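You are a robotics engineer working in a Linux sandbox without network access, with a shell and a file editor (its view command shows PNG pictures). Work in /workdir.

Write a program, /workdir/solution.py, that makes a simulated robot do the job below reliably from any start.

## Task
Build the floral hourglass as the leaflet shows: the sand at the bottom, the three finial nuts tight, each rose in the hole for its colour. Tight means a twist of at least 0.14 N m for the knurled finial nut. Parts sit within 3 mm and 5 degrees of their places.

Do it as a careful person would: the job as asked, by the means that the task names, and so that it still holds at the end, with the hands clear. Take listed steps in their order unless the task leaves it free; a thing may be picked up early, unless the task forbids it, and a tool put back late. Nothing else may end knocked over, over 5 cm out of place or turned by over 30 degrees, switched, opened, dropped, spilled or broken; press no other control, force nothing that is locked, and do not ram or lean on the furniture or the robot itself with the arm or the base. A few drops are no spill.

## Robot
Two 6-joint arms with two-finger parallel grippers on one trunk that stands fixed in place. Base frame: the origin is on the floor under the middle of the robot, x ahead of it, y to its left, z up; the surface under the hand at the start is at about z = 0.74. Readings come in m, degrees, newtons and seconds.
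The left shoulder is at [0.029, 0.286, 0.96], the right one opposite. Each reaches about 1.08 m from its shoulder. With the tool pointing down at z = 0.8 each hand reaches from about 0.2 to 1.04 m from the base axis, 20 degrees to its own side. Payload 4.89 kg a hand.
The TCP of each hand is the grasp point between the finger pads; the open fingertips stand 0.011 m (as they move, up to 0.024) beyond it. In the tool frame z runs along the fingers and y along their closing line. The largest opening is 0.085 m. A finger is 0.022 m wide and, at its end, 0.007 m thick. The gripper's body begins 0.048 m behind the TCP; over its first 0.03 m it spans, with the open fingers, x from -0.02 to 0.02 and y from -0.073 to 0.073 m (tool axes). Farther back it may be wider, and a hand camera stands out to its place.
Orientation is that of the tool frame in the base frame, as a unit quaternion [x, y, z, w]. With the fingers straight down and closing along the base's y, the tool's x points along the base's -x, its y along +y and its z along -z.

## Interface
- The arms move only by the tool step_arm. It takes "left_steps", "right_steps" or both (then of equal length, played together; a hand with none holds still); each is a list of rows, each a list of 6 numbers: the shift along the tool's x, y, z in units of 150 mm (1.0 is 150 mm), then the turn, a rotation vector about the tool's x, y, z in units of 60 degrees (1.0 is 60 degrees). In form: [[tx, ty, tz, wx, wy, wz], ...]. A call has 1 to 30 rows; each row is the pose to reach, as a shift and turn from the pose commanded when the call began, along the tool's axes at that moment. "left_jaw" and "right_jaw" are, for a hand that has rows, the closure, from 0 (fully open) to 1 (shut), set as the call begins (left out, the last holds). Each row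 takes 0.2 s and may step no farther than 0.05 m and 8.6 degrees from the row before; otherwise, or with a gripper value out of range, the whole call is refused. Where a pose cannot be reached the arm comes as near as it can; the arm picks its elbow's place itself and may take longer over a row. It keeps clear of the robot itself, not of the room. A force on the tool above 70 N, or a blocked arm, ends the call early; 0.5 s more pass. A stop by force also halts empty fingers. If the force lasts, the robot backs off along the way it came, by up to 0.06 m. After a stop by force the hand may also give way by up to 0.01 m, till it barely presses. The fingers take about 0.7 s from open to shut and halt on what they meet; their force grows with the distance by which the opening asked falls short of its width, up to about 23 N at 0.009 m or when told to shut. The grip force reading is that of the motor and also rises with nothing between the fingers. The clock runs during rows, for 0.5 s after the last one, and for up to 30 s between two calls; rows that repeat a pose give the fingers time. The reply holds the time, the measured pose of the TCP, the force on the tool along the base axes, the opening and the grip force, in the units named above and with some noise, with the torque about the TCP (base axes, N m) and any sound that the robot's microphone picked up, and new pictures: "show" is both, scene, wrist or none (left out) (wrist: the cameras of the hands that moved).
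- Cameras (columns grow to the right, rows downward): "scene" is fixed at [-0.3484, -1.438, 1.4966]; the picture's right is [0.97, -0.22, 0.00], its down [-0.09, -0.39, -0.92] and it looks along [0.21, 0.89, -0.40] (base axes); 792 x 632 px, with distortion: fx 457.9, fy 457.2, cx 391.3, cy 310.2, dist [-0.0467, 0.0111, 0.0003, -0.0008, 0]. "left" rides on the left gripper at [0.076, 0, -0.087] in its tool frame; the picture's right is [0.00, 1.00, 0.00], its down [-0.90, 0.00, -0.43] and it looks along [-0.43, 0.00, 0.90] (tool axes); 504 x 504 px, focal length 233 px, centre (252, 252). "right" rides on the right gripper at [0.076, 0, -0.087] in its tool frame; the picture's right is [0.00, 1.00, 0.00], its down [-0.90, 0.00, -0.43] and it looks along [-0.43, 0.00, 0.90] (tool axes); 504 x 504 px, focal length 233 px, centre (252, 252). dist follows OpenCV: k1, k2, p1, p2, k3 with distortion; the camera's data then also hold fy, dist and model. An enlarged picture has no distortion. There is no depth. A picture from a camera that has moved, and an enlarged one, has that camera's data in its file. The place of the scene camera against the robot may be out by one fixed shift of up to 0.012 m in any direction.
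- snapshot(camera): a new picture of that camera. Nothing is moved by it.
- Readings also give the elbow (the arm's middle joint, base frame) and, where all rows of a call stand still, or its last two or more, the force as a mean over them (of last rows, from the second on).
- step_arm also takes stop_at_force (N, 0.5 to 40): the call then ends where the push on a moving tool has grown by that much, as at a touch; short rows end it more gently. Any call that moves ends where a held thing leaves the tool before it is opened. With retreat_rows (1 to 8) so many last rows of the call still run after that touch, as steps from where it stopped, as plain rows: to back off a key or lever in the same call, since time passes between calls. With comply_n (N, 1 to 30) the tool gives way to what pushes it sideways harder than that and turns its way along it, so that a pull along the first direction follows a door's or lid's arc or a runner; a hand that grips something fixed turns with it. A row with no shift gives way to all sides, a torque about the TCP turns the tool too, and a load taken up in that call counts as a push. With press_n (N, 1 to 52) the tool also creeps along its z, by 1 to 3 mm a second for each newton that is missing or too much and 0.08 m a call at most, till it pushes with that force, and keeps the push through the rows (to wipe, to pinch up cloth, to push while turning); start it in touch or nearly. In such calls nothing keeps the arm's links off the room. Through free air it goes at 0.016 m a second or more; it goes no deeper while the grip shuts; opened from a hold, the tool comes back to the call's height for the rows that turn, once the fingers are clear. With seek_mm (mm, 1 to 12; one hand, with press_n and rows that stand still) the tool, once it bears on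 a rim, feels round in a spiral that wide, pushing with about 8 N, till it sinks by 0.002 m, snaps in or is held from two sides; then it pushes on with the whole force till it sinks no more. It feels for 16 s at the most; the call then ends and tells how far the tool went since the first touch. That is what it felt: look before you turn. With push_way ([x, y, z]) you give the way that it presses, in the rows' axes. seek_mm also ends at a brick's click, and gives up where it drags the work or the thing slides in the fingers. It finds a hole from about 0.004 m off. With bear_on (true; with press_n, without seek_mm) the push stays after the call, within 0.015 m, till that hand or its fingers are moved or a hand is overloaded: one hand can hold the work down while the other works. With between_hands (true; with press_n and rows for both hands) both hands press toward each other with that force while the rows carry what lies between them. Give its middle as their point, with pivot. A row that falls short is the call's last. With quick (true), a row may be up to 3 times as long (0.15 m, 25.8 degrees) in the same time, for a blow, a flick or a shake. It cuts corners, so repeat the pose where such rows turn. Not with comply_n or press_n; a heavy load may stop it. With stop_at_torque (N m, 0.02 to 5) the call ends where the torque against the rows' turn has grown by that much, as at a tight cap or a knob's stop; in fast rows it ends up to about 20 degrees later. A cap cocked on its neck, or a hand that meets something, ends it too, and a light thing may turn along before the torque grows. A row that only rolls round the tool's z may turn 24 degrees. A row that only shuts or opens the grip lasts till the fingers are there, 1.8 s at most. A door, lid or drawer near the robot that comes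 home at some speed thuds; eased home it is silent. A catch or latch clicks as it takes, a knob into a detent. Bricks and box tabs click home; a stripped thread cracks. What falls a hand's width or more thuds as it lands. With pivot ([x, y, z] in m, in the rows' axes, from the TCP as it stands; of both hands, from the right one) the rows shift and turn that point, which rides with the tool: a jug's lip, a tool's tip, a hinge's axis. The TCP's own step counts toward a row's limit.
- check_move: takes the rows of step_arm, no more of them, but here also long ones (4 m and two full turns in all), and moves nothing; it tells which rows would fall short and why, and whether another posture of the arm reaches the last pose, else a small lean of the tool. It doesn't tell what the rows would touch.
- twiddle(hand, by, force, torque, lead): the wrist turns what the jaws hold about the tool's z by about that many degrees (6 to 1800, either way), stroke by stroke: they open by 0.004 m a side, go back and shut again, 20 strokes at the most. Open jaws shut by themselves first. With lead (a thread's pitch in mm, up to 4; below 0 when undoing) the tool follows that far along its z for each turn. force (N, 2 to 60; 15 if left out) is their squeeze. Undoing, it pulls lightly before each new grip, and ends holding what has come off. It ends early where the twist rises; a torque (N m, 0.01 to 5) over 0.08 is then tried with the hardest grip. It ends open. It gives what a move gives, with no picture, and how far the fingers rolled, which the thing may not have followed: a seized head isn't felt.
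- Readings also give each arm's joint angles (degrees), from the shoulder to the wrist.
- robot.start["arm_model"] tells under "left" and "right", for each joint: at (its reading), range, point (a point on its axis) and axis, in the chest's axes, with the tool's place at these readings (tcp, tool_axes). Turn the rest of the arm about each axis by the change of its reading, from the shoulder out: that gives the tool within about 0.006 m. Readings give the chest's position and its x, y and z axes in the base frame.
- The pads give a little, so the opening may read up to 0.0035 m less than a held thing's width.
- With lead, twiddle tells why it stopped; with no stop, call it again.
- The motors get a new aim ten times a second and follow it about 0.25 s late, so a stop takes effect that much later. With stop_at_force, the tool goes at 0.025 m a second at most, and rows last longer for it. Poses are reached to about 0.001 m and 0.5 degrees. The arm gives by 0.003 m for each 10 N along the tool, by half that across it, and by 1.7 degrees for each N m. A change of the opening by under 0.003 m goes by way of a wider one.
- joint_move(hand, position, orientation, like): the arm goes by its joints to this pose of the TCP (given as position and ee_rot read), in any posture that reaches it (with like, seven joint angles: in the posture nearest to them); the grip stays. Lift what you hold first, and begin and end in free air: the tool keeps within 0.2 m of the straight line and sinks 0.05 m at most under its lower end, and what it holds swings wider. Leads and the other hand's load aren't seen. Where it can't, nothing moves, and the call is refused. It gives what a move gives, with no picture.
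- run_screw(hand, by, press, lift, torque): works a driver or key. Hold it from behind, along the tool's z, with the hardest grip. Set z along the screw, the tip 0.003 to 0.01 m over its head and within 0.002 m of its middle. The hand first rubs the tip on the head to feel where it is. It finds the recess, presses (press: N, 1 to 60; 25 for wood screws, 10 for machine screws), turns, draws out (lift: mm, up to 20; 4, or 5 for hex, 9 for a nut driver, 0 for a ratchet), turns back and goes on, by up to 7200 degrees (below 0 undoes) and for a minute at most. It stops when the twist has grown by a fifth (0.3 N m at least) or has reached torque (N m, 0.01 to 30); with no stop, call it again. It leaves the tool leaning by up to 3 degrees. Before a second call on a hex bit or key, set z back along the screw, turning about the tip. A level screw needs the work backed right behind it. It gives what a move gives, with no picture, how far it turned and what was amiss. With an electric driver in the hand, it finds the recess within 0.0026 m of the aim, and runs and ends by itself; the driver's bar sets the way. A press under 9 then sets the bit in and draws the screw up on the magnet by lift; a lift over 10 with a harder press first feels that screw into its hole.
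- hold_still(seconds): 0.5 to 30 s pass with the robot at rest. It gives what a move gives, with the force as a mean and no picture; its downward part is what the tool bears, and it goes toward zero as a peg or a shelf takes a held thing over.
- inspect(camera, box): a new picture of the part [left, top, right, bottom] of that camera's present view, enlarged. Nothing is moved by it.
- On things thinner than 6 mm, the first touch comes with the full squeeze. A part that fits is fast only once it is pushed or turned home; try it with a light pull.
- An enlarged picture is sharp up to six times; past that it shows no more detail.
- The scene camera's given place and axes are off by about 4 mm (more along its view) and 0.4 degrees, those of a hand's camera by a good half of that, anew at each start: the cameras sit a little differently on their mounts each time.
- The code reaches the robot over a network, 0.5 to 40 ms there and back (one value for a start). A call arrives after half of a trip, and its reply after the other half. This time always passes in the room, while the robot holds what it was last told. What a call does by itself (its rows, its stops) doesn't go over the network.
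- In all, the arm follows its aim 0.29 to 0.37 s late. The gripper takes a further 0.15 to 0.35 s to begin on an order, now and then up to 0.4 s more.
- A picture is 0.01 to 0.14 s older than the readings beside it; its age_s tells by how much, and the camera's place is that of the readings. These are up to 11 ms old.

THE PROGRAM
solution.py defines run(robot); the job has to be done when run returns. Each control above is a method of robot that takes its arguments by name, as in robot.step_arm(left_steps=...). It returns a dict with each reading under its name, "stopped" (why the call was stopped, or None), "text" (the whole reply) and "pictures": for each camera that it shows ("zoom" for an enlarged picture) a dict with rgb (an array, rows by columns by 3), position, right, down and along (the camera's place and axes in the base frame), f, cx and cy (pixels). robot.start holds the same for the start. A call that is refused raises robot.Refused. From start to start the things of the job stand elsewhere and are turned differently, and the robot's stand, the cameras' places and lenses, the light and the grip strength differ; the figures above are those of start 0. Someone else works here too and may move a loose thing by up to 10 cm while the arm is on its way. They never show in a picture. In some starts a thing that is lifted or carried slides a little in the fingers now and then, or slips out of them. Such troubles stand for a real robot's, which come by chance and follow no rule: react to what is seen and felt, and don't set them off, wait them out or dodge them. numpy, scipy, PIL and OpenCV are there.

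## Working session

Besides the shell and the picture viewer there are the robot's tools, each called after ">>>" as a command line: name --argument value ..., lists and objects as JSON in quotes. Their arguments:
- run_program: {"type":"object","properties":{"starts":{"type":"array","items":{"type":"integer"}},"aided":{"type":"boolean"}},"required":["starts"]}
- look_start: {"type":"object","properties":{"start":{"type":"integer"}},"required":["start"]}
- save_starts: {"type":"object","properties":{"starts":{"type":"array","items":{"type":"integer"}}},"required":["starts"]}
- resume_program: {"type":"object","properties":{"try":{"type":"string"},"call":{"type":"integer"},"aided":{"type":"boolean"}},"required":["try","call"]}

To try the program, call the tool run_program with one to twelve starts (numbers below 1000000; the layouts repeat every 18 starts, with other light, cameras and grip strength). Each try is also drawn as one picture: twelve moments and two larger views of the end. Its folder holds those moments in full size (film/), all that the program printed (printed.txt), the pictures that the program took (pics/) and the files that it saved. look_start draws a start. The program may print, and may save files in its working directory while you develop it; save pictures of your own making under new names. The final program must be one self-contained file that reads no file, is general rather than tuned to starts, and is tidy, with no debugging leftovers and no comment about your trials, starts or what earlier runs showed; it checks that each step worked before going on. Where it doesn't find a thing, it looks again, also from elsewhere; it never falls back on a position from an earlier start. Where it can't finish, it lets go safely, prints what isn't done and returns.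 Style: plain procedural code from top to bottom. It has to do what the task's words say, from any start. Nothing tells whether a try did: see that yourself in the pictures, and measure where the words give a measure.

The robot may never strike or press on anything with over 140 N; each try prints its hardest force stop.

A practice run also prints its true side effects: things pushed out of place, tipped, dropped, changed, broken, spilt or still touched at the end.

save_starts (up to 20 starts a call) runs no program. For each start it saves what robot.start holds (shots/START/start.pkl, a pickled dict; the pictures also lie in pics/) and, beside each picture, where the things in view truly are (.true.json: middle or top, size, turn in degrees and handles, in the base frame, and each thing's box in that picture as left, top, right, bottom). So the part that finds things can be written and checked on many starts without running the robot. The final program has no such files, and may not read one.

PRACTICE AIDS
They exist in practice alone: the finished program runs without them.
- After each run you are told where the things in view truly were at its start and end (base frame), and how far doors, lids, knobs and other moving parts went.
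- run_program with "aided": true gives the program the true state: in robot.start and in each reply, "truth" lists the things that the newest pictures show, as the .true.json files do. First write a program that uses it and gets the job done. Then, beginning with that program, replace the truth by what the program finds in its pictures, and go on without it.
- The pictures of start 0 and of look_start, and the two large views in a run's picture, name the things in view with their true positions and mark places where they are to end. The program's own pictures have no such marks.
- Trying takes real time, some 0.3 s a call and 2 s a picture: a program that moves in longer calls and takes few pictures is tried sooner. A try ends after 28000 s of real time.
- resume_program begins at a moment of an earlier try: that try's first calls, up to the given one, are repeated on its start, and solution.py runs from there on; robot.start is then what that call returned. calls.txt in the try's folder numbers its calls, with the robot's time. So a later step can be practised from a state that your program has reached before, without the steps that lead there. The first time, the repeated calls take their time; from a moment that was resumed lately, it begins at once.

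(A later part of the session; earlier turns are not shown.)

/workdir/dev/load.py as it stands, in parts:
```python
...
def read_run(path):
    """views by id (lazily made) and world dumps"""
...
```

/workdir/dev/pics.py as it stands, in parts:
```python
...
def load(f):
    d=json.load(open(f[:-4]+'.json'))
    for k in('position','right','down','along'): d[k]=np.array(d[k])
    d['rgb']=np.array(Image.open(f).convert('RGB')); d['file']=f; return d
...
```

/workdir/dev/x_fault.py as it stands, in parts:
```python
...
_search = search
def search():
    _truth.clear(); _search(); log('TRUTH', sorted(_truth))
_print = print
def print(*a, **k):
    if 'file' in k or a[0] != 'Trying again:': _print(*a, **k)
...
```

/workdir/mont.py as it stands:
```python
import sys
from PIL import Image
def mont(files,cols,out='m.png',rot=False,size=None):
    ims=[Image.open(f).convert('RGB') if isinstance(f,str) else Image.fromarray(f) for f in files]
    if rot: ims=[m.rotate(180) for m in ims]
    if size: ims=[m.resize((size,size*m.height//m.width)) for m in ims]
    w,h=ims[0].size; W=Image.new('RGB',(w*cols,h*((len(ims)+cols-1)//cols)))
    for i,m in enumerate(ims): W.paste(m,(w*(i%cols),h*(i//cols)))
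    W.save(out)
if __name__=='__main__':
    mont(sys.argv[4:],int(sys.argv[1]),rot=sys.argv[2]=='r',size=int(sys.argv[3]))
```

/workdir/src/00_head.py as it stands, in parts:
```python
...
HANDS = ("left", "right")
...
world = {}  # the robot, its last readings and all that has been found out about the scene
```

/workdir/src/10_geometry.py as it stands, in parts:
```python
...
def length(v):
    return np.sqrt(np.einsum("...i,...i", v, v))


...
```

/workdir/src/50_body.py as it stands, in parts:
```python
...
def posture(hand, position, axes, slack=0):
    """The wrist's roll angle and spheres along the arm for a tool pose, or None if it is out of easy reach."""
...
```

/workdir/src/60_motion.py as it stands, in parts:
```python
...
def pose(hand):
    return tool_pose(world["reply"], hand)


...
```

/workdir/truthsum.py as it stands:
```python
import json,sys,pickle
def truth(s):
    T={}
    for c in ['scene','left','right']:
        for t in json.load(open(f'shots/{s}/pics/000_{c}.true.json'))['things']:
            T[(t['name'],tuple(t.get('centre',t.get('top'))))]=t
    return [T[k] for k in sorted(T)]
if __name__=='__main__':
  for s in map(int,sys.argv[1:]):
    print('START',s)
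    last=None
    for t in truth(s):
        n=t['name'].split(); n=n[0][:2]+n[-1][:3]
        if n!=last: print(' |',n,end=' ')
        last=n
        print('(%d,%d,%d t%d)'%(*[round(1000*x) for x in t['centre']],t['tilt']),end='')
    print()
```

>>> run_program --starts '[3,8,9,10,13,17]' --aided true

```text
start 3: the program ran to its end; ended at 1864 s after 1156 calls; force stops 0; side effects: none; picture: runs/022_start3/film.png
truly, at the start (base frame, m): sand glass middle [0.58, 0.147, 0.801], turned -172.0 degrees; brass top cup middle [0.533, -0.25, 0.764], turned -90.0 degrees; fluted pillar sleeve middle [0.318, 0.159, 0.771], turned 107.0 degrees; fluted pillar sleeve middle [0.332, 0.225, 0.771], turned 25.0 degrees; large pearl bead middle [0.581, 0.057, 0.757], turned -151.0 degrees; fluted pillar sleeve middle [0.285, 0.302, 0.762], turned 60.0 degrees; fluted pillar sleeve middle [0.36, 0.353, 0.771], turned 160.0 degrees; large pearl bead middle [0.279, -0.13, 0.748], turned -75.0 degrees; fluted pillar sleeve middle [0.439, 0.442, 0.762], turned 158.0 degrees; fluted pillar sleeve middle [0.368, -0.009, 0.771], turned -114.0 degrees; large pearl bead middle [0.329, -0.291, 0.757], turned -3.0 degrees; marble top plate middle [0.518, 0.265, 0.775], turned -90.0 degrees; pink silk rose head middle [0.379, -0.049, 0.76], turned -178.0 degrees; cream silk rose head middle [0.404, -0.275, 0.761], turned -73.0 degrees; pink silk rose head middle [0.573, -0.332, 0.76], turned 91.0 degrees; cream silk rose head middle [0.506, -0.512, 0.752], turned 15.0 degrees
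truly, at the end (base frame, m): sand glass middle [0.478, -0.049, 0.825], turned 127.0 degrees; fluted pillar sleeve middle [0.456, -0.087, 0.795], turned -33.0 degrees; fluted pillar sleeve middle [0.456, -0.012, 0.795], turned -29.0 degrees; large pearl bead middle [0.456, -0.011, 0.826], turned 161.0 degrees; fluted pillar sleeve middle [0.521, -0.05, 0.857], turned 73.0 degrees; fluted pillar sleeve middle [0.456, -0.088, 0.857], turned 55.0 degrees; large pearl bead middle [0.456, -0.088, 0.826], turned -2.0 degrees; fluted pillar sleeve middle [0.522, -0.05, 0.795], turned -67.0 degrees; fluted pillar sleeve middle [0.456, -0.012, 0.857], turned -100.0 degrees; large pearl bead middle [0.522, -0.049, 0.826], turned 45.0 degrees; marble top plate middle [0.478, -0.049, 0.894], turned -90.0 degrees; pink silk rose head middle [0.496, 0.055, 0.777], turned 73.0 degrees; cream silk rose head middle [0.448, 0.035, 0.777], turned 94.0 degrees; pink silk rose head middle [0.448, -0.134, 0.777], turned -133.0 degrees; cream silk rose head middle [0.496, -0.155, 0.777], turned 9.0 degrees; orange silk rose head middle [0.478, -0.049, 0.912], turned 166.0 degrees
The hourglass is built.

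start 8: the program ran to its end; ended at 1774 s after 1110 calls; force stops 0; side effects: none; picture: runs/022_start8/film.png
truly, at the start (base frame, m): sand glass middle [0.543, 0.129, 0.801], turned 2.0 degrees; brass top cup middle [0.633, -0.25, 0.764], turned -90.0 degrees; fluted pillar sleeve middle [0.464, -0.003, 0.771], turned 32.0 degrees; fluted pillar sleeve middle [0.717, 0.182, 0.762], turned -46.0 degrees; large pearl bead middle [0.411, 0.122, 0.757], turned -157.0 degrees; fluted pillar sleeve middle [0.519, 0.271, 0.771], turned 2.0 degrees; fluted pillar sleeve middle [0.461, 0.299, 0.771], turned 81.0 degrees; large pearl bead middle [0.389, 0.378, 0.748], turned 38.0 degrees; fluted pillar sleeve middle [0.724, 0.228, 0.746], turned -103.0 degrees; fluted pillar sleeve middle [0.374, 0.102, 0.762], turned 35.0 degrees; large pearl bead middle [0.493, 0.195, 0.757], turned 156.0 degrees; marble top plate middle [0.618, 0.265, 0.775], turned -90.0 degrees; pink silk rose head middle [0.451, -0.101, 0.774], turned -162.0 degrees; cream silk rose head middle [0.719, -0.408, 0.756], turned 109.0 degrees; pink silk rose head middle [0.492, -0.297, 0.761], turned 105.0 degrees; cream silk rose head middle [0.388, -0.415, 0.751], turned 79.0 degrees
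truly, at the end (base frame, m): sand glass middle [0.578, -0.05, 0.825], turned 4.0 degrees; fluted pillar sleeve middle [0.622, -0.05, 0.795], turned 7.0 degrees; fluted pillar sleeve middle [0.556, -0.087, 0.795], turned 13.0 degrees; large pearl bead middle [0.556, -0.011, 0.826], turned 115.0 degrees; fluted pillar sleeve middle [0.555, -0.011, 0.857], turned -38.0 degrees; fluted pillar sleeve middle [0.622, -0.05, 0.857], turned 96.0 degrees; large pearl bead middle [0.555, -0.088, 0.826], turned -22.0 degrees; fluted pillar sleeve middle [0.556, -0.088, 0.857], turned 97.0 degrees; fluted pillar sleeve middle [0.556, -0.012, 0.795], turned 8.0 degrees; large pearl bead middle [0.622, -0.05, 0.826], turned 148.0 degrees; marble top plate middle [0.578, -0.05, 0.894], turned -90.0 degrees; pink silk rose head middle [0.597, 0.056, 0.777], turned 164.0 degrees; cream silk rose head middle [0.596, -0.154, 0.777], turned 138.0 degrees; pink silk rose head middle [0.548, -0.135, 0.777], turned 114.0 degrees; cream silk rose head middle [0.547, 0.035, 0.777], turned -30.0 degrees; orange silk rose head middle [0.578, -0.05, 0.912], turned -165.0 degrees
The hourglass is built.

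start 9: the program ran to its end; ended at 2327 s after 1550 calls; force stops 0; side effects: none; picture: runs/022_start9/film.png
truly, at the start (base frame, m): sand glass middle [0.953, 0.09, 0.786], turned -53.0 degrees; brass top cup middle [0.833, -0.25, 0.764], turned -90.0 degrees; fluted pillar sleeve middle [0.603, 0.296, 0.771], turned -15.0 degrees; fluted pillar sleeve middle [0.625, 0.014, 0.771], turned 69.0 degrees; large pearl bead middle [0.712, 0.196, 0.757], turned -8.0 degrees; fluted pillar sleeve middle [0.684, 0.09, 0.771], turned -63.0 degrees; fluted pillar sleeve middle [0.628, 0.331, 0.771], turned -163.0 degrees; large pearl bead middle [0.733, 0.345, 0.757], turned 142.0 degrees; fluted pillar sleeve middle [0.595, 0.383, 0.762], turned 3.0 degrees; fluted pillar sleeve middle [0.609, 0.167, 0.771], turned -43.0 degrees; large pearl bead middle [0.684, -0.028, 0.757], turned 69.0 degrees; marble top plate middle [0.818, 0.265, 0.775], turned -90.0 degrees; pink silk rose head middle [0.909, -0.115, 0.752], turned 52.0 degrees; cream silk rose head middle [0.602, -0.058, 0.761], turned 0.0 degrees; pink silk rose head middle [0.893, -0.38, 0.757], turned -63.0 degrees; cream silk rose head middle [0.803, -0.481, 0.752], turned -126.0 degrees
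truly, at the end (base frame, m): sand glass middle [0.777, -0.05, 0.825], turned 153.0 degrees; fluted pillar sleeve middle [0.755, -0.088, 0.857], turned -138.0 degrees; fluted pillar sleeve middle [0.822, -0.05, 0.857], turned 80.0 degrees; large pearl bead middle [0.756, -0.012, 0.826], turned 49.0 degrees; fluted pillar sleeve middle [0.823, -0.05, 0.795], turned -82.0 degrees; fluted pillar sleeve middle [0.756, -0.012, 0.795], turned 149.0 degrees; large pearl bead middle [0.756, -0.088, 0.826], turned 127.0 degrees; fluted pillar sleeve middle [0.756, -0.088, 0.795], turned -53.0 degrees; fluted pillar sleeve middle [0.756, -0.012, 0.857], turned -104.0 degrees; large pearl bead middle [0.821, -0.051, 0.826], turned 152.0 degrees; marble top plate middle [0.778, -0.05, 0.894], turned -90.0 degrees; pink silk rose head middle [0.748, -0.135, 0.777], turned -27.0 degrees; cream silk rose head middle [0.796, -0.156, 0.777], turned -119.0 degrees; pink silk rose head middle [0.796, 0.055, 0.777], turned 78.0 degrees; cream silk rose head middle [0.748, 0.035, 0.777], turned -61.0 degrees; orange silk rose head middle [0.778, -0.051, 0.912], turned -131.0 degrees
The hourglass is built.

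start 10: the program ran to its end; ended at 180 s after 124 calls; force stops 0; side effects: none; picture: runs/022_start10/film.png
truly, at the start (base frame, m): sand glass middle [0.579, 0.134, 0.801], turned 81.0 degrees; brass top cup middle [0.533, -0.25, 0.764], turned -90.0 degrees; fluted pillar sleeve middle [0.426, 0.181, 0.771], turned -164.0 degrees; fluted pillar sleeve middle [0.461, 0.383, 0.746], turned -1.0 degrees; large pearl bead middle [0.267, -0.207, 0.748], turned 77.0 degrees; fluted pillar sleeve middle [0.309, -0.043, 0.771], turned -77.0 degrees; large pearl bead middle [0.496, 0.132, 0.757], turned -124.0 degrees; fluted pillar sleeve middle [0.64, 0.157, 0.762], turned 69.0 degrees; marble top plate middle [0.518, 0.265, 0.775], turned -90.0 degrees; pink silk rose head middle [0.585, -0.279, 0.773], turned 37.0 degrees; cream silk rose head middle [0.355, -0.28, 0.76], turned -53.0 degrees; pink silk rose head middle [0.405, -0.296, 0.76], turned -140.0 degrees; cream silk rose head middle [0.339, -0.454, 0.757], turned 26.0 degrees; orange silk rose head middle [0.582, -0.438, 0.76], turned 105.0 degrees; knurled finial nut middle [0.267, -0.145, 0.751], turned 25.0 degrees; knurled finial nut middle [0.333, -0.162, 0.76], turned 105.0 degrees
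truly, at the end (base frame, m): sand glass middle [0.402, 0.125, 0.801], turned -3.0 degrees; brass top cup middle [0.533, -0.25, 0.764], turned -90.0 degrees; fluted pillar sleeve middle [0.426, 0.181, 0.771], turned -164.0 degrees; fluted pillar sleeve middle [0.461, 0.383, 0.746], turned -1.0 degrees; large pearl bead middle [0.267, -0.207, 0.748], turned 77.0 degrees; fluted pillar sleeve middle [0.309, -0.043, 0.771], turned -77.0 degrees; fluted pillar sleeve middle [0.262, 0.281, 0.762], turned -45.0 degrees; large pearl bead middle [0.487, 0.154, 0.757], turned -103.0 degrees; fluted pillar sleeve middle [0.64, 0.157, 0.762], turned 69.0 degrees; large pearl bead middle [0.276, 0.238, 0.748], turned 123.0 degrees; marble top plate middle [0.518, 0.265, 0.775], turned -90.0 degrees; pink silk rose head middle [0.585, -0.279, 0.773], turned 37.0 degrees; cream silk rose head middle [0.355, -0.28, 0.76], turned -53.0 degrees; pink silk rose head middle [0.405, -0.296, 0.76], turned -140.0 degrees; cream silk rose head middle [0.339, -0.454, 0.757], turned 26.0 degrees; orange silk rose head middle [0.582, -0.438, 0.76], turned 105.0 degrees
Giving up: cap
The hands are not parked: cap
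Not fitted: glass, cup, sleeve, sleeve, sleeve, bead, bead, bead, sleeve, sleeve, sleeve, plate, nut, nut, nut, pink rose, cream rose, cream rose, pink rose, orange rose

start 13: the program ran to its end; ended at 1422 s after 917 calls; force stops 0; side effects: none; picture: runs/022_start13/film.png
truly, at the start (base frame, m): sand glass middle [0.855, 0.016, 0.79], turned 72.0 degrees; brass top cup middle [0.733, -0.25, 0.764], turned -90.0 degrees; fluted pillar sleeve middle [0.487, 0.381, 0.762], turned -160.0 degrees; fluted pillar sleeve middle [0.566, 0.145, 0.771], turned 9.0 degrees; large pearl bead middle [0.618, 0.16, 0.757], turned -29.0 degrees; fluted pillar sleeve middle [0.528, 0.39, 0.762], turned -176.0 degrees; fluted pillar sleeve middle [0.805, 0.134, 0.762], turned -148.0 degrees; large pearl bead middle [0.505, -0.126, 0.757], turned 91.0 degrees; fluted pillar sleeve middle [0.632, 0.293, 0.771], turned 167.0 degrees; fluted pillar sleeve middle [0.469, 0.214, 0.762], turned 47.0 degrees; large pearl bead middle [0.812, -0.162, 0.748], turned 1.0 degrees; marble top plate middle [0.718, 0.265, 0.775], turned -90.0 degrees; pink silk rose head middle [0.649, -0.28, 0.76], turned 60.0 degrees; cream silk rose head middle [0.562, -0.465, 0.756], turned -24.0 degrees; pink silk rose head middle [0.802, -0.276, 0.756], turned 149.0 degrees; cream silk rose head middle [0.721, -0.445, 0.76], turned -15.0 degrees
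truly, at the end (base frame, m): sand glass middle [0.678, -0.05, 0.825], turned -117.0 degrees; fluted pillar sleeve middle [0.722, -0.051, 0.857], turned -127.0 degrees; fluted pillar sleeve middle [0.656, -0.012, 0.795], turned -36.0 degrees; large pearl bead middle [0.722, -0.05, 0.826], turned 89.0 degrees; fluted pillar sleeve middle [0.722, -0.051, 0.795], turned -158.0 degrees; fluted pillar sleeve middle [0.656, -0.089, 0.857], turned -101.0 degrees; large pearl bead middle [0.656, -0.088, 0.826], turned 130.0 degrees; fluted pillar sleeve middle [0.656, -0.012, 0.857], turned 105.0 degrees; fluted pillar sleeve middle [0.656, -0.088, 0.795], turned -32.0 degrees; large pearl bead middle [0.657, -0.012, 0.826], turned -61.0 degrees; marble top plate middle [0.678, -0.05, 0.894], turned -90.0 degrees; pink silk rose head middle [0.649, -0.28, 0.76], turned 60.0 degrees; cream silk rose head middle [0.562, -0.465, 0.756], turned -24.0 degrees; pink silk rose head middle [0.802, -0.276, 0.756], turned 148.0 degrees; cream silk rose head middle [0.721, -0.446, 0.76], turned -14.0 degrees; orange silk rose head middle [0.609, -0.391, 0.761], turned -106.0 degrees
Giving up: search() takes 0 positional arguments but 1 was given
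Not fitted: nut, pink rose, cream rose, cream rose, pink rose, orange rose

start 17: the program ran to its end; ended at 1903 s after 1215 calls; force stops 0; side effects: none; picture: runs/022_start17/film.png
truly, at the start (base frame, m): sand glass middle [0.737, 0.137, 0.801], turned -144.0 degrees; brass top cup middle [0.683, -0.25, 0.764], turned -90.0 degrees; fluted pillar sleeve middle [0.531, 0.323, 0.771], turned 33.0 degrees; fluted pillar sleeve middle [0.422, 0.087, 0.746], turned -94.0 degrees; large pearl bead middle [0.49, -0.019, 0.757], turned -166.0 degrees; fluted pillar sleeve middle [0.479, 0.221, 0.771], turned 110.0 degrees; fluted pillar sleeve middle [0.431, 0.311, 0.762], turned -155.0 degrees; large pearl bead middle [0.492, 0.387, 0.748], turned 115.0 degrees; fluted pillar sleeve middle [0.53, 0.214, 0.771], turned 9.0 degrees; fluted pillar sleeve middle [0.596, 0.184, 0.771], turned 5.0 degrees; large pearl bead middle [0.535, -0.142, 0.757], turned -70.0 degrees; marble top plate middle [0.668, 0.265, 0.775], turned -90.0 degrees; pink silk rose head middle [0.605, -0.499, 0.752], turned 5.0 degrees; cream silk rose head middle [0.462, -0.394, 0.759], turned -96.0 degrees; pink silk rose head middle [0.423, -0.099, 0.751], turned -2.0 degrees; cream silk rose head middle [0.757, -0.385, 0.756], turned -93.0 degrees
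truly, at the end (base frame, m): sand glass middle [0.628, -0.05, 0.825], turned -69.0 degrees; fluted pillar sleeve middle [0.672, -0.05, 0.795], turned 3.0 degrees; fluted pillar sleeve middle [0.606, -0.088, 0.857], turned -38.0 degrees; large pearl bead middle [0.606, -0.088, 0.826], turned 5.0 degrees; fluted pillar sleeve middle [0.672, -0.05, 0.857], turned 125.0 degrees; fluted pillar sleeve middle [0.606, -0.012, 0.857], turned 158.0 degrees; large pearl bead middle [0.606, -0.012, 0.826], turned 113.0 degrees; fluted pillar sleeve middle [0.606, -0.088, 0.795], turned -145.0 degrees; fluted pillar sleeve middle [0.606, -0.012, 0.795], turned -46.0 degrees; large pearl bead middle [0.672, -0.051, 0.826], turned -55.0 degrees; marble top plate middle [0.628, -0.05, 0.894], turned -90.0 degrees; pink silk rose head middle [0.646, 0.055, 0.777], turned 78.0 degrees; cream silk rose head middle [0.646, -0.155, 0.777], turned -92.0 degrees; pink silk rose head middle [0.598, -0.135, 0.777], turned -16.0 degrees; cream silk rose head middle [0.598, 0.034, 0.777], turned -150.0 degrees; orange silk rose head middle [0.629, -0.05, 0.912], turned 14.0 degrees
The hourglass is built.
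```

```bash
cd /workdir; sed -i 's/^def search():/def search(*a):/; s/_search();/_search(*a);/' dev/x_fault.py; grep -v "^ *[0-9.]* *\(\.\|e\|v\|found\|TRUTH\) " runs/022_start10/log.txt | tail -n +4 | cut -c1-220; python3 dev/sum.py 022_start3 022_start8 022_start9 022_start13 022_start17 | grep "SETB\|==\|ASID\|NO:\|SEA.*SEA\|cup\|plate\|glass\|GIVE" | cut -c1-430
```

```text
  53.6 board [-180.  -409.5  120.   409.5]
  53.6 STEP glass [478.1 -50.5 825.2] rss 374
  53.6     route 4 20 -115.69
  81.9     route 4 20 -0.09
  83.7   look glass(579.5,133.5,800.9 t0/133 s0.82) -> glass(579.2,133.5,800.8 t0/72 s0.88) -0.19 [37, 38]
  83.7   plan left -0.66 ((0, 0, 0), 12.0, 0.0, -0.7) lean 0.1 direct
  83.7     route 4 20 -14.77
  85.5   last look glass(579.2,133.6,800.9 t0/40 s0.87) 0.87 39
  92.2   gripped 48.3 50 [0.  0.3 0.5]
  98.7 DROP glass -20 [579.1 133.9 884.1]
  98.7 SETBACK the glass slipped out
  98.7 SEARCH 0
  98.7     route 4 20 -121.2
 119.8   follow [ 0.3 -0.1] -0.01 0.9 [40, 41]
 119.8     route 4 20 -102.75
 143.2     route 4 20 -245.62
 145.7     route 4 20 -0.04
 147.4   look glass(492.4,137.4,773.9 t90/-163 s0.91) -> glass(492.3,137.9,774.2 t90/-162 s0.89) -0.18 [58, 59]
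 147.4   plan left -11.18 ((-64, 1, -3.5), 12.0, 2.2, -8.9) lean 26.48 {'centre': array([403.1, 125. , 800.9]), 'tilt': 0, 'entry': 0, 'release': 0, 'cost': 6}
 147.4     route 4 20 -25.01
 151.1   last look glass(492.3,137.9,773.9 t90/-163 s0.89) 0.9 60
 158.0   gripped 49.3 50 [-0.5 -0.4  0.2]
 160.7   deliver -2.92 30.02
 160.7     route 4 20 20.0
 173.5     route 4 20 20.0
 174.4 SETBACK the left arm does not get there
 174.4     route 4 20 20.0
 175.3 SETBACK the left arm does not get there
 175.3     route 4 20 20.0
 176.2 SETBACK the left arm does not get there
 176.2     route 4 20 20.0
 177.1 SETBACK the left arm does not get there
 177.1     route 4 20 20.0
 177.9 SETBACK the left arm does not get there
 177.9     route 4 20 20.0
 178.8 GIVEUP Traceback (most recent call last):
  File "solution.py", line 1957, in run
    fill(seat)
    ~~~~^^^^^^
  File "solution.py", line 1937, in fill
    bring_part(seat)
    ~~~~~~~~~~^^^^^^
  File "solution.py", line 1918, in bring_part
    target = fetch(seat)
  File "solution.py", line 1899, in fetch
    part, views = look_closely(next_part(seat["kind"]))
                  ~~~~~~~~~~~~^^^^^^^^^^^^^^^^^^^^^^^^^
  File "solution.py", line 1563, in look_closely
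    views = near_views(hand, part["centre"], extent(kind) + 50, part)
  File "solution.py", line 1341, in near_views
    travel(hand, position, best[2], gap=OPEN)
    ~~~~~~^^^^^^^^^^^^^^^^^^^^^^^^^^^^^^^^^^^
  File "solution.py", line 1170, in travel
    if climbs_first and not play({hand: legs.pop(0)[:-1]}, rest=0) \
                            ~~~~^^^^^^^^^^^^^^^^^^^^^^^^^^^^^^^^^^
  File "solution.py", line 1076, in play
    reply = call("step_arm", **options)
  File "solution.py", line 1013, in call
    trace(control, arguments)  #D
    ~~~~~^^^^^^^^^^^^^^^^^^^^
  File "solution.py", line 1984, in trace
    if r['clock'] > CAP or _n.get('set', 0) > 9: raise TimeoutError('cap')
                                                 ^^^^^^^^^^^^^^^^^^^^^^^^^
TimeoutError: cap

 178.8     route 4 20 -111.75
== 022_start3
  53 glass [t0 .87 l-1] DROP30 SET SEA b8 [t89 .85 l-9S] [t0 .88 l-1] h88 b9 . F-0 s86 
 208 cup [t0 .91 r-1] DROP-20 SET SEA b9 [t0 .92 r-1] h77 b9 . F-0 s88 
 755 plate [t0 .90 l-1] DROP70 SET SEA b8 [t0 .90 l-1] h56 b8 . F6 F6 F6 F6 F5 F-1 s76 
1067 nut [t0 .89 r-2] DROP-20 SET SEA b8 [t0 .84 r-2] h877 b9 F5 th2.86 SETB:CUT s37/0 tw0.2:360 tw0.6:360 tw0.4:360 tw-0.4:360 tw-1.5:134! s98 
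1678 pink [t65 .79 r-4] DROP0 SET SEA b9 [t62 .85 r-4] h785 b9(-0.2,0.5,0.2) . SETB:arm does not get there [t65 .91 r-3] h888 b9(-0.2,0.5,0.1) . F0 s88 
== 022_start8
  52 glass [t0 .86 l-1] DROP30 SET SEA b8 [t0 .85 l-1] h88 b9 . F-0 s87 
 174 cup [t1 .91 r-1] DROP0 SET SEA b8 [t0 .92 r-1] h68 b9 . F-1 s88 
 704 plate [t0 .90 l-1] DROP30 SET SEA b8 [t0 .91 l-1] h76 b9 . F5 F-0 s77 
 800 nut [t0 .90 r-2] h888 b9 F8 h886 b9 F5 th2.94 SETB:CUT s36/2/1/-1 tw-0.9:360 tw-1.6:360 tw-2.0:122! s89 F8@662
 985 nut [t0 .91 r-8S] [t0 .84 r-2] h758 b9 F5 th0.71 th2.97 SETB:CUT s37/1/1/-0 tw-0.5:360 tw-0.8:360 tw-1.2:122! s89 
== 022_start9
  51 glass [t61 .79 l-16S] DROP30 SET SEA b8 [t75 .78 l-17S] [t91 .85 l-11S] [t4 .85 l-1] h(3,0,0|4)89 b9 . F-0 s77 
 242 cup [t0 .91 r-1] DROP-20 SET SEA b8 [t0 .86 r-1] h77 b9 . F-1 s88 
 458 bead [t0 .94 r-2] DROP0 SET SEA b8 [t56 .81 l-14S] [t54 .82 l-8S] [t0 .87 l-3] h766 b9 SETB:the bead as it is held [t0 .93 l-3] h787 b9 F76 h888 b9 . . s08 
 914 plate [t0 .89 l-1] DROP0 SET SEA b8 [t0 .90 l-1] h76 b9 F14 h76 b9 . F-1 s76 
1697 pink [t63 .86 r-8S] DROP30 SET SEA b7 [t55 .78 r-3] h(0,-3,0|6)688 b9(-0.7,-0.5,0.1) SETB:ink rose as it is held [t65 .89 r-3] h688 b9 . F0 s87 
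== 022_start13
  53 glass [t51 .86 l-9S] DROP70 SET SEA b8 [t0 .85 l-1] h88 b9 . F-0 s86 
 183 cup [t0 .91 r-1] DROP0 SET SEA b8 [t0 .91 r-1] h48 b9 . F-0 s88 
 808 plate [t0 .90 l-1] DROP30 SET SEA b8 [t0 .89 l-1] h77 b9 . F-1 s77 
 897 nut [t0 .87 r-2] h886 b9 F8 h886 b9 F4 th5.42 SETB:CUT s29/1/1/-0 tw-0.3:360 tw-1.4:360 tw-1.4:119! s88 
1089 nut [t0 .87 r-2] DROP30 SET SEA b8 [t0 .87 r-2] h876 b9 F5 th1.49 th3.48 SETB:CUT s38/2/2/0/0 tw-0.3:360 tw-1.4:181! s79 
1310 nut [t122 .63 r-17S] SET SEA b8 [t87 .62 r-12S] DROP0 SET SEA b8 GIVE:ost recent call last): F1@888 end 1421.8       e [-2.2
== 022_start17
  51 glass [t0 .86 l-1] DROP30 SET SEA b9 [t90 .84 l-17S] SET SEA b9 [t90 .84 l-15S] [t0 .89 l-1] h(-1,-0,-7|0)88 b9 . F-1 s76 
 278 cup [t0 .92 r-1] DROP0 SET SEA b9 [t0 .92 r-1] h68 b9 . F-0 s89 
 668 bead [t113 .77 r-4] h(0,0,0|15)885 b9 F79 h(2,0,-2|17)884 b9 F79 F79 F79 F79 h(-0,-0,-0|14)754 b9 SETB:the bead as it is held [t86 .83 r-5] h889 b9 . . s66 
 911 plate [t0 .91 l-1] DROP30 SET SEA b9 [t0 .91 l-1] h77 b9 . F-0 s77 
1000 nut [t0 .91 r-5] h878 b8(-0.3,0.6,0.0) F5 th2.11 th5.76 SETB:CUT s37/1/0 tw-0.2:360 tw-1.4:360 tw-2.1:360 tw-2.6:118! s89 
1325 nut [t119 .81 r-16S] DROP0 SET SEA b9 [t91 .77 r-11S] SET SEA b9 [t91 .72 r-11S] [t0 .91 r-3] h877 b9 F5 th1.33 th3.71/4/4/2/3/2 tw1.4:8! s97 
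```

```bash
cd /workdir && awk '$1>=160' runs/022_start10/log.txt | grep "^ *[0-9.]*  *\. " | cut -c1-200 | head -14; ls runs/022_start10; tail -9 runs/022_start10/calls.txt | cut -c1-260 | head -4;  cat > /tmp/t.py <<'EOF'
exec(open('/workdir/dev/load.py').read())
V,W=read_run('022_start10'); t,w,r=W[-1]; world.update(w); world['reply']=r
print(r['left_joint angles'],r['left_elbow'],pose('left'),w['dead_ends']['left'][0][0],w['shoulder'])
s=pickle.load(open('/workdir/shots/10/start.pkl','rb')); print(s['arm_model']['left']['range'],s['arm_model']['right']['range'])
EOF
python3 /tmp/t.py; grep -h -B2 "does not get there" runs/022_start3/log.txt | cut -c1-200; cat dev/x_reach.py; ls runs | tr '\n' ' ' | cut -c1-2000 | grep -o "01[78]_[a-z0-9]*"
```

```text
 160.7       . 113 l 3 {} [520.8 147.1 835.9] F [-0.4, -0.5, -1.0] Tz 0.01 gap 49.3 j7 38.4 
 167.2       . 114 l 29 {} [395.7 122.3 795.4] F [0.3, -0.1, -0.9] Tz 0.01 gap 49.3 j7 -107.6 
 170.2       . 115 l 19 {'stop_at_force': 3.5} [396.5 121.3 771. ] F [1.1, 0.2, 4.2] Tz 0.0 gap 49.3 j7 -107.5 stopped in row 12 (left hand): the force on the tool changed by as much as was asked; the
 172.0       . 116 l 1 {'left_jaw': 0.33} [396.5 121.3 770.9] F [0.8, 0.3, -0.3] Tz 0.02 gap 57.7 j7 -107.5 
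 173.5       . 117 l 4 {} [397.8 121.2 824.6] F [-0.4, -0.5, 0.8] Tz -0.03 gap 57.7 j7 -107.7 
 174.4       . 118 l 2 {} [396.4 121.2 833. ] F [0.1, 0.3, 0.4] Tz 0.0 gap 57.7 j7 -107.5 
 175.3       . 119 l 2 {} [396.5 121.1 833. ] F [-0.5, 0.3, 0.8] Tz 0.0 gap 57.7 j7 -107.5 
 176.2       . 120 l 2 {} [396.5 121.1 832.9] F [-0.4, 0.2, 0.3] Tz 0.02 gap 57.7 j7 -107.5 
 177.1       . 121 l 2 {} [396.5 121.1 833. ] F [-0.6, 0.8, -0.5] Tz 0.01 gap 57.7 j7 -107.5 
 177.9       . 122 l 2 {} [396.5 121.1 833. ] F [0.5, -0.4, 0.1] Tz -0.02 gap 57.7 j7 -107.5 
calls.txt
film
film.png
log.txt
pics
printed.txt
solution.py
views.pkl
116 172.0 s step_arm
117 173.5 s step_arm
118 174.4 s step_arm
119 175.3 s step_arm
[52.0, 37.2, 0.0, 134.2, 187.3, 152.8, -107.5] [0.2111, 0.2111, 1.3006] (array([396.52, 121.06, 832.96]), array([[ 0.38,  0.5 ,  0.78],
       [ 0.22, -0.87,  0.45],
       [ 0.9 ,  0.01, -0.44]])) [396.42 121.16 832.96] {'left': array([ 59.7, 420.1, 960. ]), 'right': array([  59.7, -419.9,  960. ])}
[[-170.0, 170.0], [-95.0, 112.0], [0.0, 0.0], [2.0, 164.0], [-66.0, 273.0], [-170.0, 170.0], [-175.0, 175.0]] [[-170.0, 170.0], [-95.0, 112.0], [0.0, 0.0], [2.0, 164.0], [-66.0, 273.0], [-170.0, 170.0], [-175.0, 175.0]]
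1763.8       . 1091 r 14 {'stop_at_force': 6.5} [ 434.2 -135.1  809. ] F [-0.4, -0.1, -0.6] Tz -0.01 gap 39.5 j7 20.5 
1763.8       e [ 0.5  0.2 15.9] 4
1763.8 SETBACK the right arm does not get there
def run(robot):
    begin(robot)
    rng=np.random.default_rng(1); out=[]
    move_both([(vec(520, s*330, 1080), tool_axes(180)) for s in (1,-1)])
    for hand,s in zip(HANDS,(1,-1)):
        move_both([(vec(520, s*200, 1000), tool_axes(180)) if h==hand else (vec(450,-s*480,1100),tool_axes(180)) for h in HANDS])
        n=0
        while n<450:
            p=vec(rng.uniform(220,560),s*rng.uniform(-160,500),rng.uniform(750,1100) if n%3==0 else rng.uniform(750,900))
            ax=tool_axes(rng.uniform(0,360),rng.uniform(0,62))@turn(UP,rng.uniform(-180,180))
            a=posture(hand,p,ax)
            if a is None or abs(a[0])>120: continue
            if length(a[1][:8,:2]).min()>330 and rng.random()<0.8: continue
            n+=1
            p0,a0=ordered(hand)
            path=between(hand,(p0,a0),(p,ax),60,20)
            rows=[np.r_[(q-p0)@a0/150,np.degrees(Rotation.from_matrix(a0.T@r).as_rotvec())/60].tolist() for q,r in path]
            try: t=robot.check_move(**{hand+'_steps':rows})['text']
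            except robot.Refused as e: t='REF '+str(e)
            out.append((hand,p,ax,len(rows),t))
    pickle.dump((out,world['shoulder']),open('reach.pkl','wb'))
017_start10
018_start10
```

```bash
cd /workdir && cat > /tmp/t.py <<'EOF'
import pickle,collections,re
for r in ('017','018'):
    try: out,sh=pickle.load(open(f'/workdir/runs/{r}_start10/reach.pkl','rb'))
    except Exception as e: print(e); continue
    print(collections.Counter(re.sub(r'[\d.]+','N',o[4])[:260] for o in out).most_common(6))
EOF
python3 /tmp/t.py; cp solution.py /tmp/solution_dev.py; cat > solution.py <<'EOF'
import numpy as np
from scipy.spatial.transform import Rotation
def run(robot):
    r=robot.start
    h='left' if r['clock']<500 else 'right'
    R=Rotation.from_quat(r[h+'_ee_rot']).as_matrix()
    d=1 if h=='left' else -1
    rows=[list(np.array([0,0,d*k*15])@R/150)+[0,0,0] for k in (1,2,3)]
    print(r[h+'_joint angles'],r[h+'_position'],R.round(2).tolist())
    print(robot.check_move(**{h+'_steps':rows})['text'][:900])
    if d>0: print(robot.step_arm(**{h+'_steps':rows})['text'][:500])
EOF
```

```text
[Errno 2] No such file or directory: '/workdir/runs/017_start10/reach.pkl'
[('every row is in reach', 863), ("right hand would fall short: row N (row N: the arm would meet the robot's body; short by N m and N degrees; no clear posture reaches the last pose from here; it does with the tool turned by [-N, N, -N] degrees about the base axes)", 11), ('left hand would fall short: row N (row N: the arm would meet the other arm; short by N m and N degrees; no clear posture reaches the last pose from here; it does with the tool turned by [-N, N, N] degrees about the base axes)', 3), ('right hand would fall short: row N (row N: the arm would meet the other arm; short by N m and N degrees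; no clear posture reaches the last pose from here; it does with the tool turned by [-N, N, -N] degrees about the base axes)', 3), ('right hand would fall short: row N (row N: joint N at its end (N is at the shoulder); short by N m and N degrees; another posture of the arm reaches the last pose)', 3), ("left hand would fall short: row N (row N: the arm would meet the robot's body; short by N m and N degrees; no clear posture reaches the last pose from here; it does with the tool turned by [N, N, N] degrees about the base axes)", 2)]
```

>>> resume_program --try "022_start10" --call 117

```text
start 10: the program ran to its end; ended at 174 s after 2 calls; force stops 0; side effects: none; picture: runs/023_start10/film.png
truly, at the start (base frame, m): sand glass middle [0.579, 0.134, 0.801], turned 81.0 degrees; brass top cup middle [0.533, -0.25, 0.764], turned -90.0 degrees; fluted pillar sleeve middle [0.426, 0.181, 0.771], turned -164.0 degrees; fluted pillar sleeve middle [0.461, 0.383, 0.746], turned -1.0 degrees; large pearl bead middle [0.267, -0.207, 0.748], turned 77.0 degrees; fluted pillar sleeve middle [0.309, -0.043, 0.771], turned -77.0 degrees; large pearl bead middle [0.496, 0.132, 0.757], turned -124.0 degrees; fluted pillar sleeve middle [0.64, 0.157, 0.762], turned 69.0 degrees; marble top plate middle [0.518, 0.265, 0.775], turned -90.0 degrees; pink silk rose head middle [0.585, -0.279, 0.773], turned 37.0 degrees; cream silk rose head middle [0.355, -0.28, 0.76], turned -53.0 degrees; pink silk rose head middle [0.405, -0.296, 0.76], turned -140.0 degrees; cream silk rose head middle [0.339, -0.454, 0.757], turned 26.0 degrees; orange silk rose head middle [0.582, -0.438, 0.76], turned 105.0 degrees; knurled finial nut middle [0.267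, -0.145, 0.751], turned 25.0 degrees; knurled finial nut middle [0.333, -0.162, 0.76], turned 105.0 degrees
truly, at the end (base frame, m): sand glass middle [0.402, 0.125, 0.801], turned -3.0 degrees; brass top cup middle [0.533, -0.25, 0.764], turned -90.0 degrees; fluted pillar sleeve middle [0.426, 0.181, 0.771], turned -164.0 degrees; fluted pillar sleeve middle [0.461, 0.383, 0.746], turned -1.0 degrees; large pearl bead middle [0.267, -0.207, 0.748], turned 77.0 degrees; fluted pillar sleeve middle [0.309, -0.043, 0.771], turned -77.0 degrees; fluted pillar sleeve middle [0.262, 0.281, 0.762], turned -45.0 degrees; large pearl bead middle [0.487, 0.154, 0.757], turned -103.0 degrees; fluted pillar sleeve middle [0.64, 0.157, 0.762], turned 69.0 degrees; large pearl bead middle [0.276, 0.238, 0.748], turned 123.0 degrees; marble top plate middle [0.518, 0.265, 0.775], turned -90.0 degrees; pink silk rose head middle [0.585, -0.279, 0.773], turned 37.0 degrees; cream silk rose head middle [0.355, -0.28, 0.76], turned -53.0 degrees; pink silk rose head middle [0.405, -0.296, 0.76], turned -140.0 degrees; cream silk rose head middle [0.339, -0.454, 0.757], turned 26.0 degrees; orange silk rose head middle [0.582, -0.438, 0.76], turned 105.0 degrees
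[51.9, 38.8, 0.0, 133.9, 188.9, 152.8, -107.7] [0.397, 0.1213, 0.8241] [[0.38, 0.5, 0.78], [0.23, -0.87, 0.45], [0.9, 0.01, -0.44]]
left hand would fall short: row 1, 2, 3 (row 1: the arm would meet the robot's body; short by 0.006 m and 0.0 degrees; no clear posture reaches the last pose from here; it does with the tool turned by [6.0, 3.0, 13.0] degrees about the base axes)
clock: 174.4
left_position: [0.3969, 0.1212, 0.8322]
left_ee_rot: [0.819, 0.221, 0.512, -0.135]
left_wrist_force: [0.3, -0.1, 0.1]
left_wrist_torque: [0.02, -0.02, 0.02]
left_finger_gap: 0.0581
left_finger_force: 0.0
left_joint angles: [51.9, 37.3, 0.0, 134.1, 187.6, 152.8, -107.7]
left_elbow: [0.2128, 0.2133, 1.2985]
left hand out of reach, approached as far as the arm can: row 1 (row 1: the arm would meet the robot's body; short by 0.006 m and 0.0 degrees)
right_position: [0.3451, -0.283, 1.00
```

```bash
cd /workdir && cat > /tmp/t.py <<'EOF'
exec(open('/workdir/dev/load.py').read())
import re
out,sh=pickle.load(open('/workdir/runs/018_start10/reach.pkl','rb')); world['shoulder']=sh
def near(h,p,ax):
    S=posture(h,p,ax,12)[1][:,:3]; k=length(S[:9,:2]).argmin(); return round(length(S[k,:2])),k,S[k].round()
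rows=[]
for h,p,ax,n,t in out:
    a=posture(h,p,ax)
    if a is None: continue
    m=re.search(r'row (\d+): ([^;]*); short by ([\d.]+)',t)
    rows.append((*near(h,p,ax),h[0],(m.group(1)+'/%d '%n+m.group(2)[-10:]+' '+m.group(3)+(' NOPOST' if 'no clear' in t else '')) if m else 'ok'))
for r in ('022_start10','022_start3','020_start64'):
    V,W=read_run(r); w=W[-1][1]; world['shoulder']=w['shoulder']
    for h in HANDS:
        for p,ax in w['dead_ends'][h][:1]: rows.append((*near(h,p,ax),h[0],'REAL',ax[:,2]))
rows.sort(key=lambda r:r[0])
for r in rows:
    if r[4]!='ok' and ('body' in r[4] or r[4]=='REAL') or r[0]<175: print(*r)
print([(d,sum(r[4]=='ok' and r[0]<d for r in rows)) for d in (180,200,220,240,260)])
EOF
python3 /tmp/t.py
```

```text
33 3 [ 31.  11. 947.] l ok
36 4 [ 29. -22. 951.] r 7/7 bot's body 0.022 NOPOST
48 2 [  46.   11. 1249.] l ok
49 4 [ 40. -29. 965.] r 7/7 bot's body 0.017 NOPOST
56 2 [ 56.   3. 973.] l ok
56 4 [  48.   29. 1026.] l ok
59 4 [  59.  -10. 1268.] l 7/7  other arm 0.007 NOPOST
64 4 [  54.  -34. 1156.] l ok
66 4 [  53.  -40. 1112.] l ok
69 2 [  69.   -7. 1024.] l ok
73 4 [  70.  -19. 1006.] r ok
73 4 [  64.   36. 1081.] r 10/10  shoulder) 0.009
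74 4 [  71.  -22. 1168.] r ok
80 2 [ 66.  45. 987.] l 7/7 bot's body 0.022 NOPOST
82 4 [ 82.   7. 983.] r 7/7 bot's body 0.019 NOPOST
87 4 [ 80.  34. 982.] l ok
90 4 [  72.  -55. 1061.] l ok
90 4 [  85.  -29. 1068.] r ok
93 2 [ 93.  -3. 990.] l ok
95 4 [  89.   35. 1010.] l ok
98 4 [  60.  -77. 1206.] l 7/7  other arm 0.018 NOPOST
106 4 [  82.   67. 1035.] l ok
106 4 [  67.  -82. 1002.] l 8/8  other arm 0.041 NOPOST
107 4 [  89.  -59. 1001.] l ok
107 4 [ 105.  -21. 1022.] r ok
110 4 [ 105.   36. 1110.] l ok
116 4 [ 114.   20. 1048.] l ok
116 4 [ 107.   44. 1080.] l ok
116 4 [ 109.  -38. 1065.] r ok
118 4 [ 99. -63. 997.] r 8/8 bot's body 0.024 NOPOST
121 4 [ 106.   60. 1002.] l ok
123 4 [ 116.  -41. 1203.] l ok
123 4 [ 119.  -32. 1029.] l ok
126 2 [  76. -100.  968.] r 6/6 bot's body 0.007 NOPOST
127 2 [ 119.  -42. 1102.] r ok
132 2 [117.  62. 986.] l ok
134 4 [ 124.  -50. 1028.] r ok
134 4 [ 109.  -78. 1047.] r ok
136 4 [ 110.   80. 1009.] l ok
136 2 [ 35. 132. 951.] l 6/6 bot's body 0.013 NOPOST
139 4 [ 138.   17. 1015.] l ok
139 4 [ 123.   64. 1015.] r ok
140 2 [139.  14. 982.] l ok
141 4 [ 134.   44. 1222.] l ok
142 4 [ 135.   42. 1131.] r ok
143 3 [128. -63. 974.] r 7/7 bot's body 0.014 NOPOST
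144 4 [ 130.   62. 1109.] r ok
144 3 [127. -67. 906.] r ok
148 4 [ 141.   46. 1136.] l ok
149 4 [ 128.   75. 1004.] r 8/8 bot's body 0.01 NOPOST
150 4 [ 132.   72. 1101.] l ok
150 2 [ 136.  -64. 1217.] r ok
151 4 [126.  84. 964.] l ok
151 4 [ 121.   90. 1110.] l ok
151 4 [ 129.   79. 1070.] r 6/6  other arm 0.011 NOPOST
152 4 [ 145.  -44. 1125.] l ok
152 4 [143. -53. 880.] l ok
152 4 [149. -26. 959.] r ok
152 2 [123. -89. 935.] r 8/8 bot's body 0.023 NOPOST
154 4 [ 154.   12. 1083.] r ok
154 4 [131.  80. 940.] r ok
155 4 [ 134.   77. 1184.] l ok
155 4 [111. 108. 946.] l 8/8 bot's body 0.003 NOPOST
156 4 [119. 100. 927.] l ok
156 4 [155. -14. 954.] l ok
156 4 [ 150.   42. 1060.] l ok
157 4 [ 156.    8. 1025.] l ok
158 4 [ 157.   20. 1060.] l ok
159 4 [ 138.   79. 1206.] l ok
160 4 [ 158.  -30. 1027.] l ok
160 3 [ 139.  -79. 1021.] r ok
161 4 [ 123. -103. 1043.] l 8/8  other arm 0.022 NOPOST
161 4 [142.  75. 972.] l ok
161 3 [ 136.  -87. 1029.] r ok
162 4 [ 162.   -3. 1268.] l ok
163 4 [ 163.    2. 1302.] l ok
164 4 [ 126. -104. 1048.] r ok
164 4 [ 127. -103. 1145.] r ok
165 4 [ 126.  106. 1034.] r 8/8  other arm 0.028 NOPOST
167 2 [158. -54. 962.] r ok
168 4 [ 165.   32. 1066.] r ok
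169 4 [ 134.  102. 1069.] r 7/7  other arm 0.015 NOPOST
169 4 [ 131. -107.  922.] r ok
169 4 [164.  43. 860.] r ok
171 2 [ 138. -101. 1035.] r ok
171 4 [157. -67. 944.] r ok
172 4 [149.  88. 969.] l ok
172 4 [159. -66. 938.] l ok
172 4 [ 164.   51. 1117.] r ok
172 4 [140. 100. 908.] l REAL [ 0.78  0.45 -0.44]
174 4 [ 157.   75. 1187.] l ok
174 4 [ 161.   67. 1089.] l ok
174 4 [ 162.   64. 1048.] l ok
174 4 [ 152.  -85. 1023.] r ok
174 2 [ 139. -105. 1113.] r ok
185 4 [183. -30. 882.] r 5/5 bot's body 0.003 NOPOST
203 2 [ 137. -149.  899.] r 6/6 bot's body 0.038 NOPOST
212 4 [ 151. -148.  846.] r 7/7 bot's body 0.004 NOPOST
213 2 [171. 127. 899.] l 5/5 bot's body 0.031 NOPOST
227 2 [ 144. -175.  922.] r 6/6 bot's body 0.02 NOPOST
246 4 [ 172. -176.  846.] r REAL [ 0.85  0.   -0.53]
278 4 [ 183. -210.  840.] r REAL [ 0.81  0.18 -0.55]
281 4 [268. -85. 918.] r 8/8 bot's body 0.005 NOPOST
359 4 [ 338. -123.  893.] r 4/4 bot's body 0.007 NOPOST
373 4 [219. 302. 836.] l 5/5 bot's body 0.012 NOPOST
[(180, 81), (200, 116), (220, 175), (240, 233), (260, 303)]
```

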